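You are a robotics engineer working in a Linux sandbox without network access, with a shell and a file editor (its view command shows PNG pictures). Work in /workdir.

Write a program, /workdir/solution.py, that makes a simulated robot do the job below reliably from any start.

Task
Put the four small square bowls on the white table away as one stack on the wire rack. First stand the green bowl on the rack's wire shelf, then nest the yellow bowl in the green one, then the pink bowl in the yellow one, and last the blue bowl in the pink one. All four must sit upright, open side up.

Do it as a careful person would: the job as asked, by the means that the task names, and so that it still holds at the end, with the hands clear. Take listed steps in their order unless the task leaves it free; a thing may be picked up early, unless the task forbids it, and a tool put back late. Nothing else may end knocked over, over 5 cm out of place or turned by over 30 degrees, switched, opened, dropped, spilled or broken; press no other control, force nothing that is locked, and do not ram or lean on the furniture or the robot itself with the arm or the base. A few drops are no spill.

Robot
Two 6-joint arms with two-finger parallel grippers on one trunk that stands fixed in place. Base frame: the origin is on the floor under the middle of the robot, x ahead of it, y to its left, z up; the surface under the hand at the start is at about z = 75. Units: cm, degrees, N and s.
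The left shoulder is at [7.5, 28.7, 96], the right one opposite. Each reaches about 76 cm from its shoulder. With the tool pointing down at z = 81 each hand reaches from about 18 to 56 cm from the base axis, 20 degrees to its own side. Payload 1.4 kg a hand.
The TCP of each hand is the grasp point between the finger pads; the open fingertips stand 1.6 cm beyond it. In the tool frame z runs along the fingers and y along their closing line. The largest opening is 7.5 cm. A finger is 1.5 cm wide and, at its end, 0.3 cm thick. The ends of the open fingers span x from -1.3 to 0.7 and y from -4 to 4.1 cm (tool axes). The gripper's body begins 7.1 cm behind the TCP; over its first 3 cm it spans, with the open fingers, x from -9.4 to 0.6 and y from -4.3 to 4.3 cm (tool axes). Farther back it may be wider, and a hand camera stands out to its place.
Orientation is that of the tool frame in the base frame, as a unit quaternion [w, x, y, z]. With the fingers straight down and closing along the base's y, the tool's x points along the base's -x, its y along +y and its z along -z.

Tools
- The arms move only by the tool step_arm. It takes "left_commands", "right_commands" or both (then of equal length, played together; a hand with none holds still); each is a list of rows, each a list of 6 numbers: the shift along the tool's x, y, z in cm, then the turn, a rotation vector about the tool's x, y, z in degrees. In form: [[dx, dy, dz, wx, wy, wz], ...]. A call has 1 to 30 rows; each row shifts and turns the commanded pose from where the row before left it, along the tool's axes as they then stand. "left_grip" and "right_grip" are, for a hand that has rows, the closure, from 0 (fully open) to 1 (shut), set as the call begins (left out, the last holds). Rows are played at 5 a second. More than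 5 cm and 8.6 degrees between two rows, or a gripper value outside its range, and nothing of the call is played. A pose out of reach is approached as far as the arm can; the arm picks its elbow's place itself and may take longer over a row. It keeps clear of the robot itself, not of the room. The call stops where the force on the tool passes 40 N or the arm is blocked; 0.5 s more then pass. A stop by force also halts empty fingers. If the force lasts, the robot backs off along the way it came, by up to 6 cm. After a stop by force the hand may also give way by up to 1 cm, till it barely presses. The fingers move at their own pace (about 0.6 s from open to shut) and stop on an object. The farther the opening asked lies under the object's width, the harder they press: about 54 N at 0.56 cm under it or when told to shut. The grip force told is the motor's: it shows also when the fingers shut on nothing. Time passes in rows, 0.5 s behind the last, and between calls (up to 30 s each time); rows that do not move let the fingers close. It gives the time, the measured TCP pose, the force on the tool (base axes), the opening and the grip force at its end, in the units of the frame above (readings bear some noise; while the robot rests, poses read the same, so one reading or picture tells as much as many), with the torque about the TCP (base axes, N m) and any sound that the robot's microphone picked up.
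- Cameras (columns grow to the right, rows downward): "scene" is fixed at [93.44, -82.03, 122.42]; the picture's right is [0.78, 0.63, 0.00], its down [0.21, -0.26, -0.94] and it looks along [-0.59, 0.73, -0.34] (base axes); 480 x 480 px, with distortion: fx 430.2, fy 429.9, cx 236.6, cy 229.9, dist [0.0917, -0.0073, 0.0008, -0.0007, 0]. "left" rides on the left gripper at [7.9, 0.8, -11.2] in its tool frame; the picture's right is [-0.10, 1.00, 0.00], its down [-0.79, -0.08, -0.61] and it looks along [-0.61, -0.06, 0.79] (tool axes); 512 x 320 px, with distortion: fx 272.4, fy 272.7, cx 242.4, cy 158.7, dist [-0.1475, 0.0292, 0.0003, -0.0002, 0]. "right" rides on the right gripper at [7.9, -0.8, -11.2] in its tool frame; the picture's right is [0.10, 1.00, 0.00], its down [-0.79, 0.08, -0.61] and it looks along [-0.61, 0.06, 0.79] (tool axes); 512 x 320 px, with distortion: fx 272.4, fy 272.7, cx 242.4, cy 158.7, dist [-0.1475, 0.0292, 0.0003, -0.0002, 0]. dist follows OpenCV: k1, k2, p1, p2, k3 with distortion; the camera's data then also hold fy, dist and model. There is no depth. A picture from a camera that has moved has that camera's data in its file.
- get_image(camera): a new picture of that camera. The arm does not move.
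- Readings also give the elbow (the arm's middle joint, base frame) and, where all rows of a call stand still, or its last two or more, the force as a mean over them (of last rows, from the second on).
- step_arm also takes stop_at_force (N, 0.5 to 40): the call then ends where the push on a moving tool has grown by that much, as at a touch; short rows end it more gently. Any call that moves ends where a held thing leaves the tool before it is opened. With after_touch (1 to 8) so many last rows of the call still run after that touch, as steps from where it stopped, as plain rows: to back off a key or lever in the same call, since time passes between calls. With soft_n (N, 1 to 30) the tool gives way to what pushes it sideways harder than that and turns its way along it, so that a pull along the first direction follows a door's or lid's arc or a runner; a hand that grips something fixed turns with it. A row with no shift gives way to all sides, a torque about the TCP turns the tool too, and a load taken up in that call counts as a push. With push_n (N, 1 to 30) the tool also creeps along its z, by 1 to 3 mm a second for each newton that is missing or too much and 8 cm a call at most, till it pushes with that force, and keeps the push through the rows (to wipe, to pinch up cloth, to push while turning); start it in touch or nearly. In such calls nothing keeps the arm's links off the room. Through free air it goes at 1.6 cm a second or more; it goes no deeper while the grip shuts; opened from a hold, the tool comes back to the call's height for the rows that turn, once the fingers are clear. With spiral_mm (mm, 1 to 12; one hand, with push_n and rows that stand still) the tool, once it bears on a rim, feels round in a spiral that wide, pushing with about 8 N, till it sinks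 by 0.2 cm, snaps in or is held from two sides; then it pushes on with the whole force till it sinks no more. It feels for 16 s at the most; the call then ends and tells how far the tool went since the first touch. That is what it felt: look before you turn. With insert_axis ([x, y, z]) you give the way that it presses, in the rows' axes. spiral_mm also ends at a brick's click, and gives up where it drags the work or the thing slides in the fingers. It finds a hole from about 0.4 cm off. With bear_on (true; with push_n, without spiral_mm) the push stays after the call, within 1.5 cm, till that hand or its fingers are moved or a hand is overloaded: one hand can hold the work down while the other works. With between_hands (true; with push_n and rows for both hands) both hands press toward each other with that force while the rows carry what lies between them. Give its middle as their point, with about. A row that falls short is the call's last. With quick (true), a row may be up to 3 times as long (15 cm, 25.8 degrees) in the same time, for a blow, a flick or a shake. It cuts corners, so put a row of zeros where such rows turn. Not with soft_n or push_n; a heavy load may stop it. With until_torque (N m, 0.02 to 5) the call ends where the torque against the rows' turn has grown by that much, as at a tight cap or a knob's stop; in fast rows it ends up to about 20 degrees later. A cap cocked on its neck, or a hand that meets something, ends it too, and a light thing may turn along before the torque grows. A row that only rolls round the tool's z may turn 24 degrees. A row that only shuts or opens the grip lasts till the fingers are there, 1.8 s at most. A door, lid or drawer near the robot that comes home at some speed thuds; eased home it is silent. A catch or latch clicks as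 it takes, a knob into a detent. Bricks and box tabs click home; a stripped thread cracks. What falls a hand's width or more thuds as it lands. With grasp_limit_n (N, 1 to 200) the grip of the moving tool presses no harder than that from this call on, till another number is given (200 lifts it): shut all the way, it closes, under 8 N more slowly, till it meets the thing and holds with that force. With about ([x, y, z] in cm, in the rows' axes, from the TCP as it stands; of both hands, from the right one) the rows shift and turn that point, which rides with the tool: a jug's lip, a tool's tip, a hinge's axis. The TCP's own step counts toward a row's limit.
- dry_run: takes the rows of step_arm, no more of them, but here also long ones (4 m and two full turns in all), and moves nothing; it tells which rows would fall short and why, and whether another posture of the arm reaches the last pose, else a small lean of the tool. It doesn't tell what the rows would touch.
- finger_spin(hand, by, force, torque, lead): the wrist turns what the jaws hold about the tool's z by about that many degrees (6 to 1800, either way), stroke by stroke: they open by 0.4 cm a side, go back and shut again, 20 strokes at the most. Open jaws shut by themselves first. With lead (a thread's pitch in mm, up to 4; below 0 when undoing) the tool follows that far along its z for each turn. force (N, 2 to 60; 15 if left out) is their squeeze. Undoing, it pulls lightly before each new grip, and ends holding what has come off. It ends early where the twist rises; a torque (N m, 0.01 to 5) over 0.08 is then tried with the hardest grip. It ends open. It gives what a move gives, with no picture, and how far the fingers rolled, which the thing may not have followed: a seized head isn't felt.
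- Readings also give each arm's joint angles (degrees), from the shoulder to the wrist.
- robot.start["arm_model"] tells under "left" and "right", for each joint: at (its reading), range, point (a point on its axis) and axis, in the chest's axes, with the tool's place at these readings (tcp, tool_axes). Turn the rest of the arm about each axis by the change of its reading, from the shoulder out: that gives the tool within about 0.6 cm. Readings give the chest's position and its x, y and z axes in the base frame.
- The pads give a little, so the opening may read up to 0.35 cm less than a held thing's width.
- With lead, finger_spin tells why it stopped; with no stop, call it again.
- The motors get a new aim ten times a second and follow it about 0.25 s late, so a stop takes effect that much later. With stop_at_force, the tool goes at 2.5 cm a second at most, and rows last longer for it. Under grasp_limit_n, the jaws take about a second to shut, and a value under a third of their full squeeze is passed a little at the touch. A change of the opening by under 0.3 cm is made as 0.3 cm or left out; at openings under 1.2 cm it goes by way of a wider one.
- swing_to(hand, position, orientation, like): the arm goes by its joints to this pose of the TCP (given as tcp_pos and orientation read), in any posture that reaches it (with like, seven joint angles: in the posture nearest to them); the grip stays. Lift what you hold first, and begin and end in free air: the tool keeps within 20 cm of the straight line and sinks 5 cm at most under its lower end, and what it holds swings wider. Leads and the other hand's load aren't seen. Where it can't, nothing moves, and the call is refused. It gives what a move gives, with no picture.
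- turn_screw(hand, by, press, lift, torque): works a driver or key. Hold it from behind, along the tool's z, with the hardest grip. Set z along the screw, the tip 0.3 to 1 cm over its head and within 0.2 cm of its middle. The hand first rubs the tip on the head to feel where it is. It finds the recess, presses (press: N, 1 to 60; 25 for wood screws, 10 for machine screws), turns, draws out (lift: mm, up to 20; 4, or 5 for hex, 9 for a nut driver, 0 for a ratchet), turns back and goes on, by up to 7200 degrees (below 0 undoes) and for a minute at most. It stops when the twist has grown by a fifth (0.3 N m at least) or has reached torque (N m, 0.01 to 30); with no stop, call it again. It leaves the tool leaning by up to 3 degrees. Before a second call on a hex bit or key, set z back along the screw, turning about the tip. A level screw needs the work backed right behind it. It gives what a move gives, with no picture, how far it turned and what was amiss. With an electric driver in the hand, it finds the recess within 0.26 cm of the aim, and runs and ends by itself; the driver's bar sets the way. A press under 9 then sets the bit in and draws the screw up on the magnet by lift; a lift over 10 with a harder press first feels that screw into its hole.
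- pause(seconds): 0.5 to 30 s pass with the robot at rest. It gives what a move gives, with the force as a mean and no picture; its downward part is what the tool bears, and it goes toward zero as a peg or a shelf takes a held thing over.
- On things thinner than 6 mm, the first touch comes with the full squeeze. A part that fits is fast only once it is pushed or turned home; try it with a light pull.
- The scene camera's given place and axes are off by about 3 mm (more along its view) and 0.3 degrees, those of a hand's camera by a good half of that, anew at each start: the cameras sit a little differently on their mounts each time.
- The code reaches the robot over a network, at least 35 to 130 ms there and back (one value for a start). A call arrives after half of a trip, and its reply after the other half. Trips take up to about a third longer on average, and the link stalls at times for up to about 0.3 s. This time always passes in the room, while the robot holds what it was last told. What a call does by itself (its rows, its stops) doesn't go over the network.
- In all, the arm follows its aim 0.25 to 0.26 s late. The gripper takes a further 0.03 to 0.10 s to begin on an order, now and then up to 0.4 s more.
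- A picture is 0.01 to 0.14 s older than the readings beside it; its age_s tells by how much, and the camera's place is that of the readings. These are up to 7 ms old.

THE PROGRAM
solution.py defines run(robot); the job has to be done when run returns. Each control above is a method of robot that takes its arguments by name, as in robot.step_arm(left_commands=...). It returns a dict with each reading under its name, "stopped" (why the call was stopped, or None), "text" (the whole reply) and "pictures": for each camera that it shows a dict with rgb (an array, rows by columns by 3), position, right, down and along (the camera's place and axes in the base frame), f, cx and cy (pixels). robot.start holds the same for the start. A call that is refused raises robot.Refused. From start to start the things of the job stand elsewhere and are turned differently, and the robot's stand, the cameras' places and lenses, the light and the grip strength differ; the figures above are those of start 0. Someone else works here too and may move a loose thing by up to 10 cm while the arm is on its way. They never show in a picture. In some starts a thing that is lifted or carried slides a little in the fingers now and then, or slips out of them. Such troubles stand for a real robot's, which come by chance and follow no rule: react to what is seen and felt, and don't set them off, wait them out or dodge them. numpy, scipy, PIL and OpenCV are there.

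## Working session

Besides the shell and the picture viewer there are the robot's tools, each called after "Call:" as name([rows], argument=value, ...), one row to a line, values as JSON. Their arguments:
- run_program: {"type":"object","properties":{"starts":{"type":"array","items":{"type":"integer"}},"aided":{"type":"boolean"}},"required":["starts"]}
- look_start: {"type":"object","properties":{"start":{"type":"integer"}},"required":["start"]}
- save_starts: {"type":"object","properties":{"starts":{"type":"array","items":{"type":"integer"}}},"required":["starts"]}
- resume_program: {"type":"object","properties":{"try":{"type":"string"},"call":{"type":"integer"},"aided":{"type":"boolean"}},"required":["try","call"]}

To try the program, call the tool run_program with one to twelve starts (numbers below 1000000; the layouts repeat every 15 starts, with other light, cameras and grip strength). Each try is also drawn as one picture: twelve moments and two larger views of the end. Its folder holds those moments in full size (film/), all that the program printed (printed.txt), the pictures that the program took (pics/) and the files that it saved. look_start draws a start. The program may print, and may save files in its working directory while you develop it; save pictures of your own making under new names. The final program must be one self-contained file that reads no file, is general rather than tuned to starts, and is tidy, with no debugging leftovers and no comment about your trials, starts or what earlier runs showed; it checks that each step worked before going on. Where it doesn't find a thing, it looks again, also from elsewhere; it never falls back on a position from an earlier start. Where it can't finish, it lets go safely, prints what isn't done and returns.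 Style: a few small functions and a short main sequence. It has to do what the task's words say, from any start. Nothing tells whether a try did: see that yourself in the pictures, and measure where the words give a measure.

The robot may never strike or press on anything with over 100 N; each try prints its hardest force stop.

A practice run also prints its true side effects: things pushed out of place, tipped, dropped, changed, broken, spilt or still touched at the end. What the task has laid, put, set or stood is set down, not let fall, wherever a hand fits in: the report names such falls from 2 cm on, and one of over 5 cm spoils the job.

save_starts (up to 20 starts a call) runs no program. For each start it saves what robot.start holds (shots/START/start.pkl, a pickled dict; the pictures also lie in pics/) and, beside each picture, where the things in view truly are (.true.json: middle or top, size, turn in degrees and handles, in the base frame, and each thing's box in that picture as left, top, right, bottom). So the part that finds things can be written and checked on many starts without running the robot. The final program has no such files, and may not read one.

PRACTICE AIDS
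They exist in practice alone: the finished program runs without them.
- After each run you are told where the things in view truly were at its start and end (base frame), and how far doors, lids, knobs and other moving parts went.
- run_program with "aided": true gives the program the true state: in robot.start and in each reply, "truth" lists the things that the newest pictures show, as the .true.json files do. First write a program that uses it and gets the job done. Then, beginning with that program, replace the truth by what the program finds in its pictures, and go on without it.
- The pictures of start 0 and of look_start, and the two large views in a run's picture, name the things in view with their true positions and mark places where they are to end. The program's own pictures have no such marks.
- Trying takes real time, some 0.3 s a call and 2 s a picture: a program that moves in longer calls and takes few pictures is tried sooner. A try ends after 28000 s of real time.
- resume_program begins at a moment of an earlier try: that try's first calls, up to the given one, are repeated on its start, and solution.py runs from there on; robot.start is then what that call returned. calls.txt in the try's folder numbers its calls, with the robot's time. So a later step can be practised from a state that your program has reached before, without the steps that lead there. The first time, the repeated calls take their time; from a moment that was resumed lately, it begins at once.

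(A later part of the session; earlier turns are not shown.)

View /workdir/dev/extra_a.png

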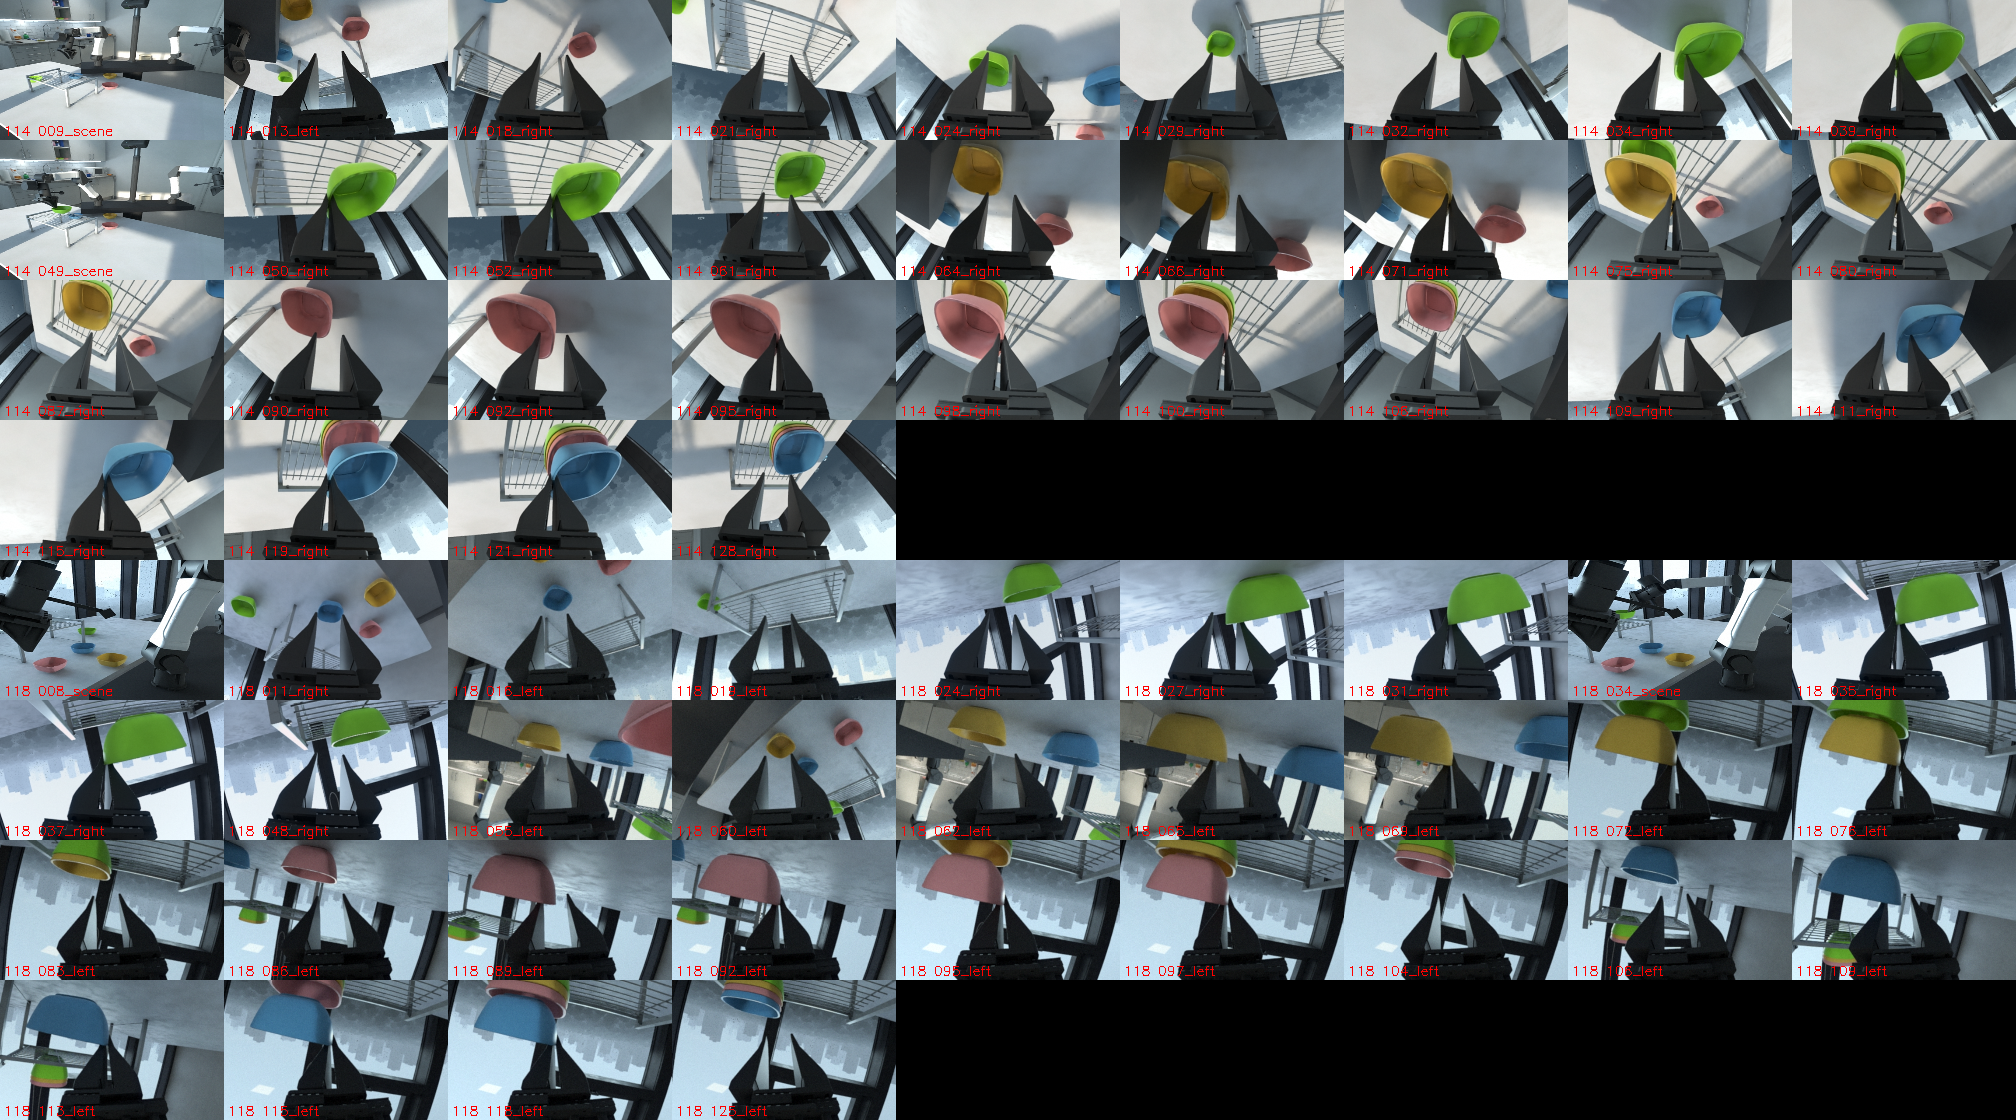

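View /workdir/dev/extra_b.png

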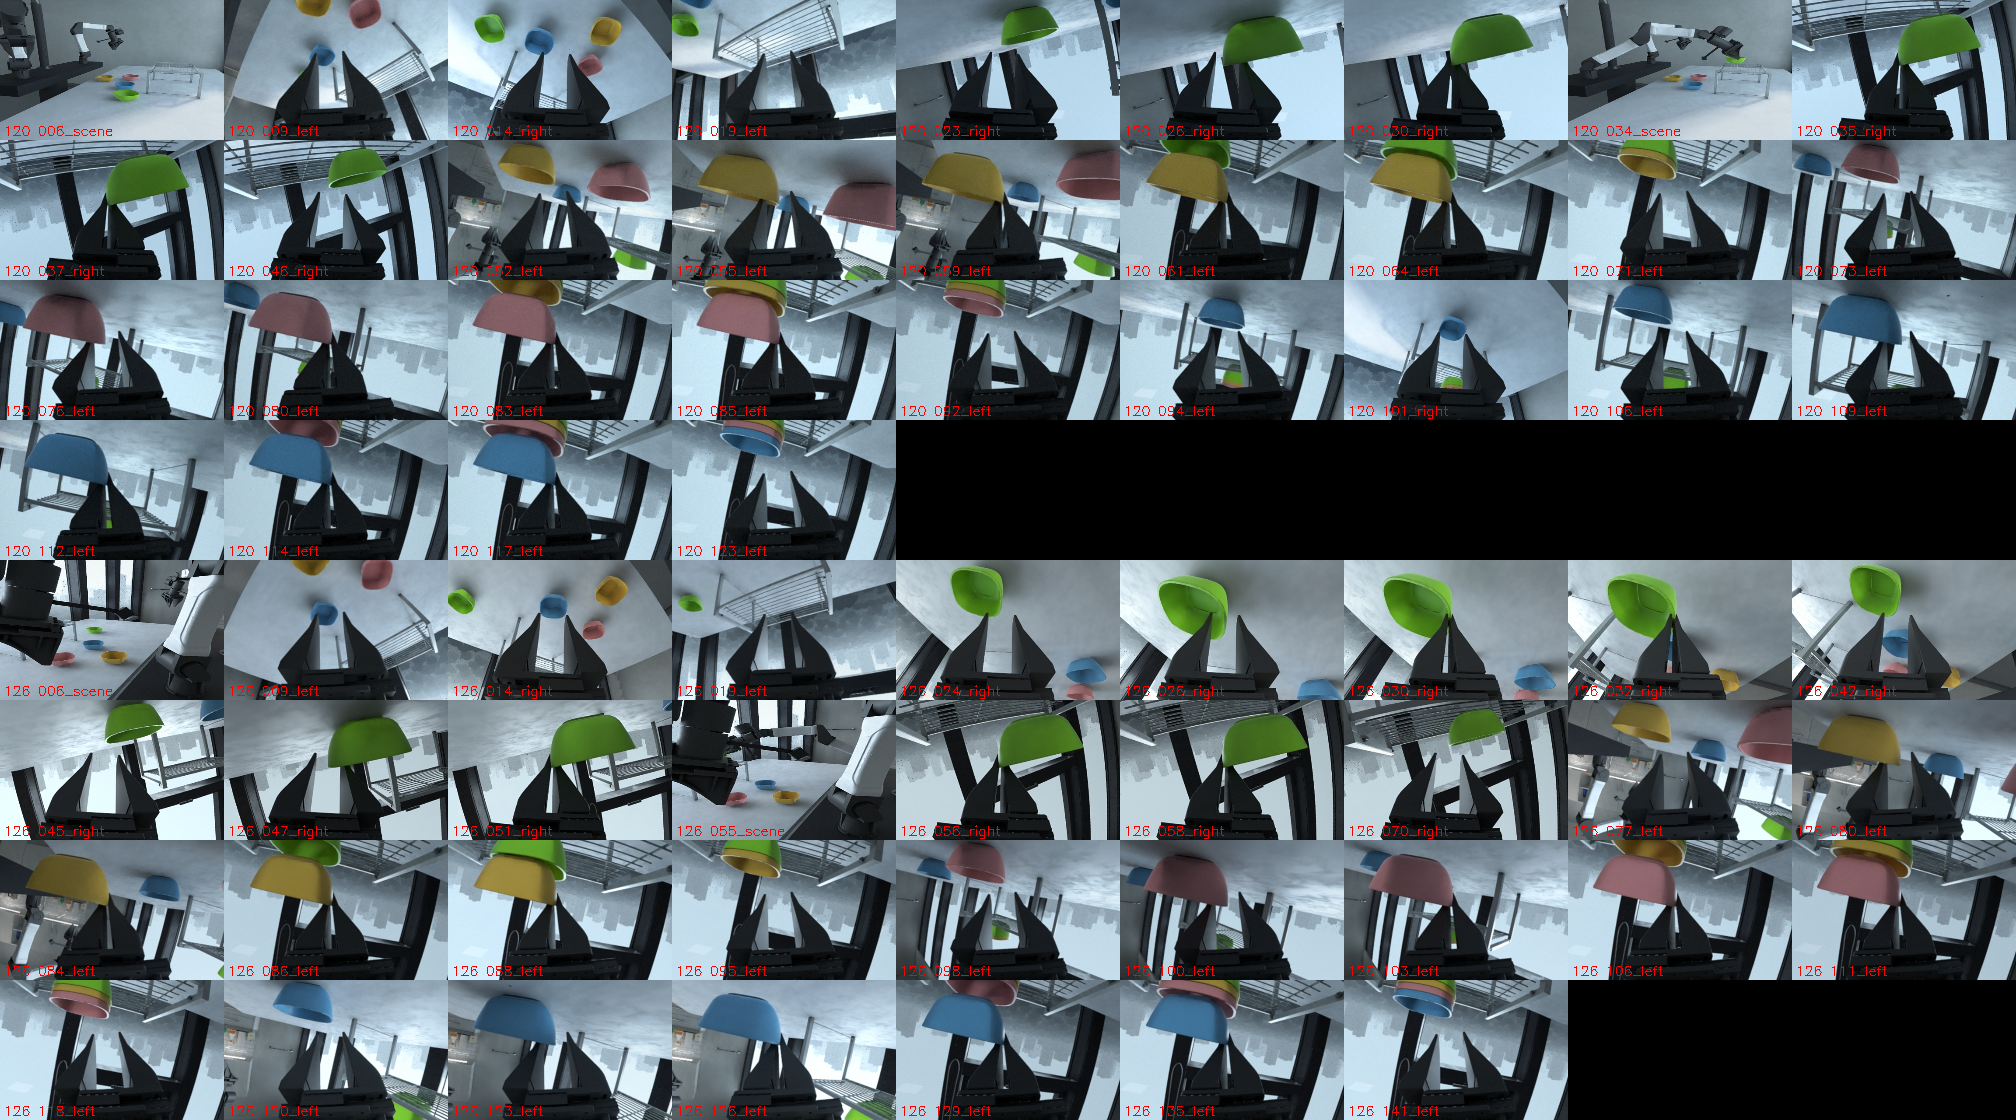

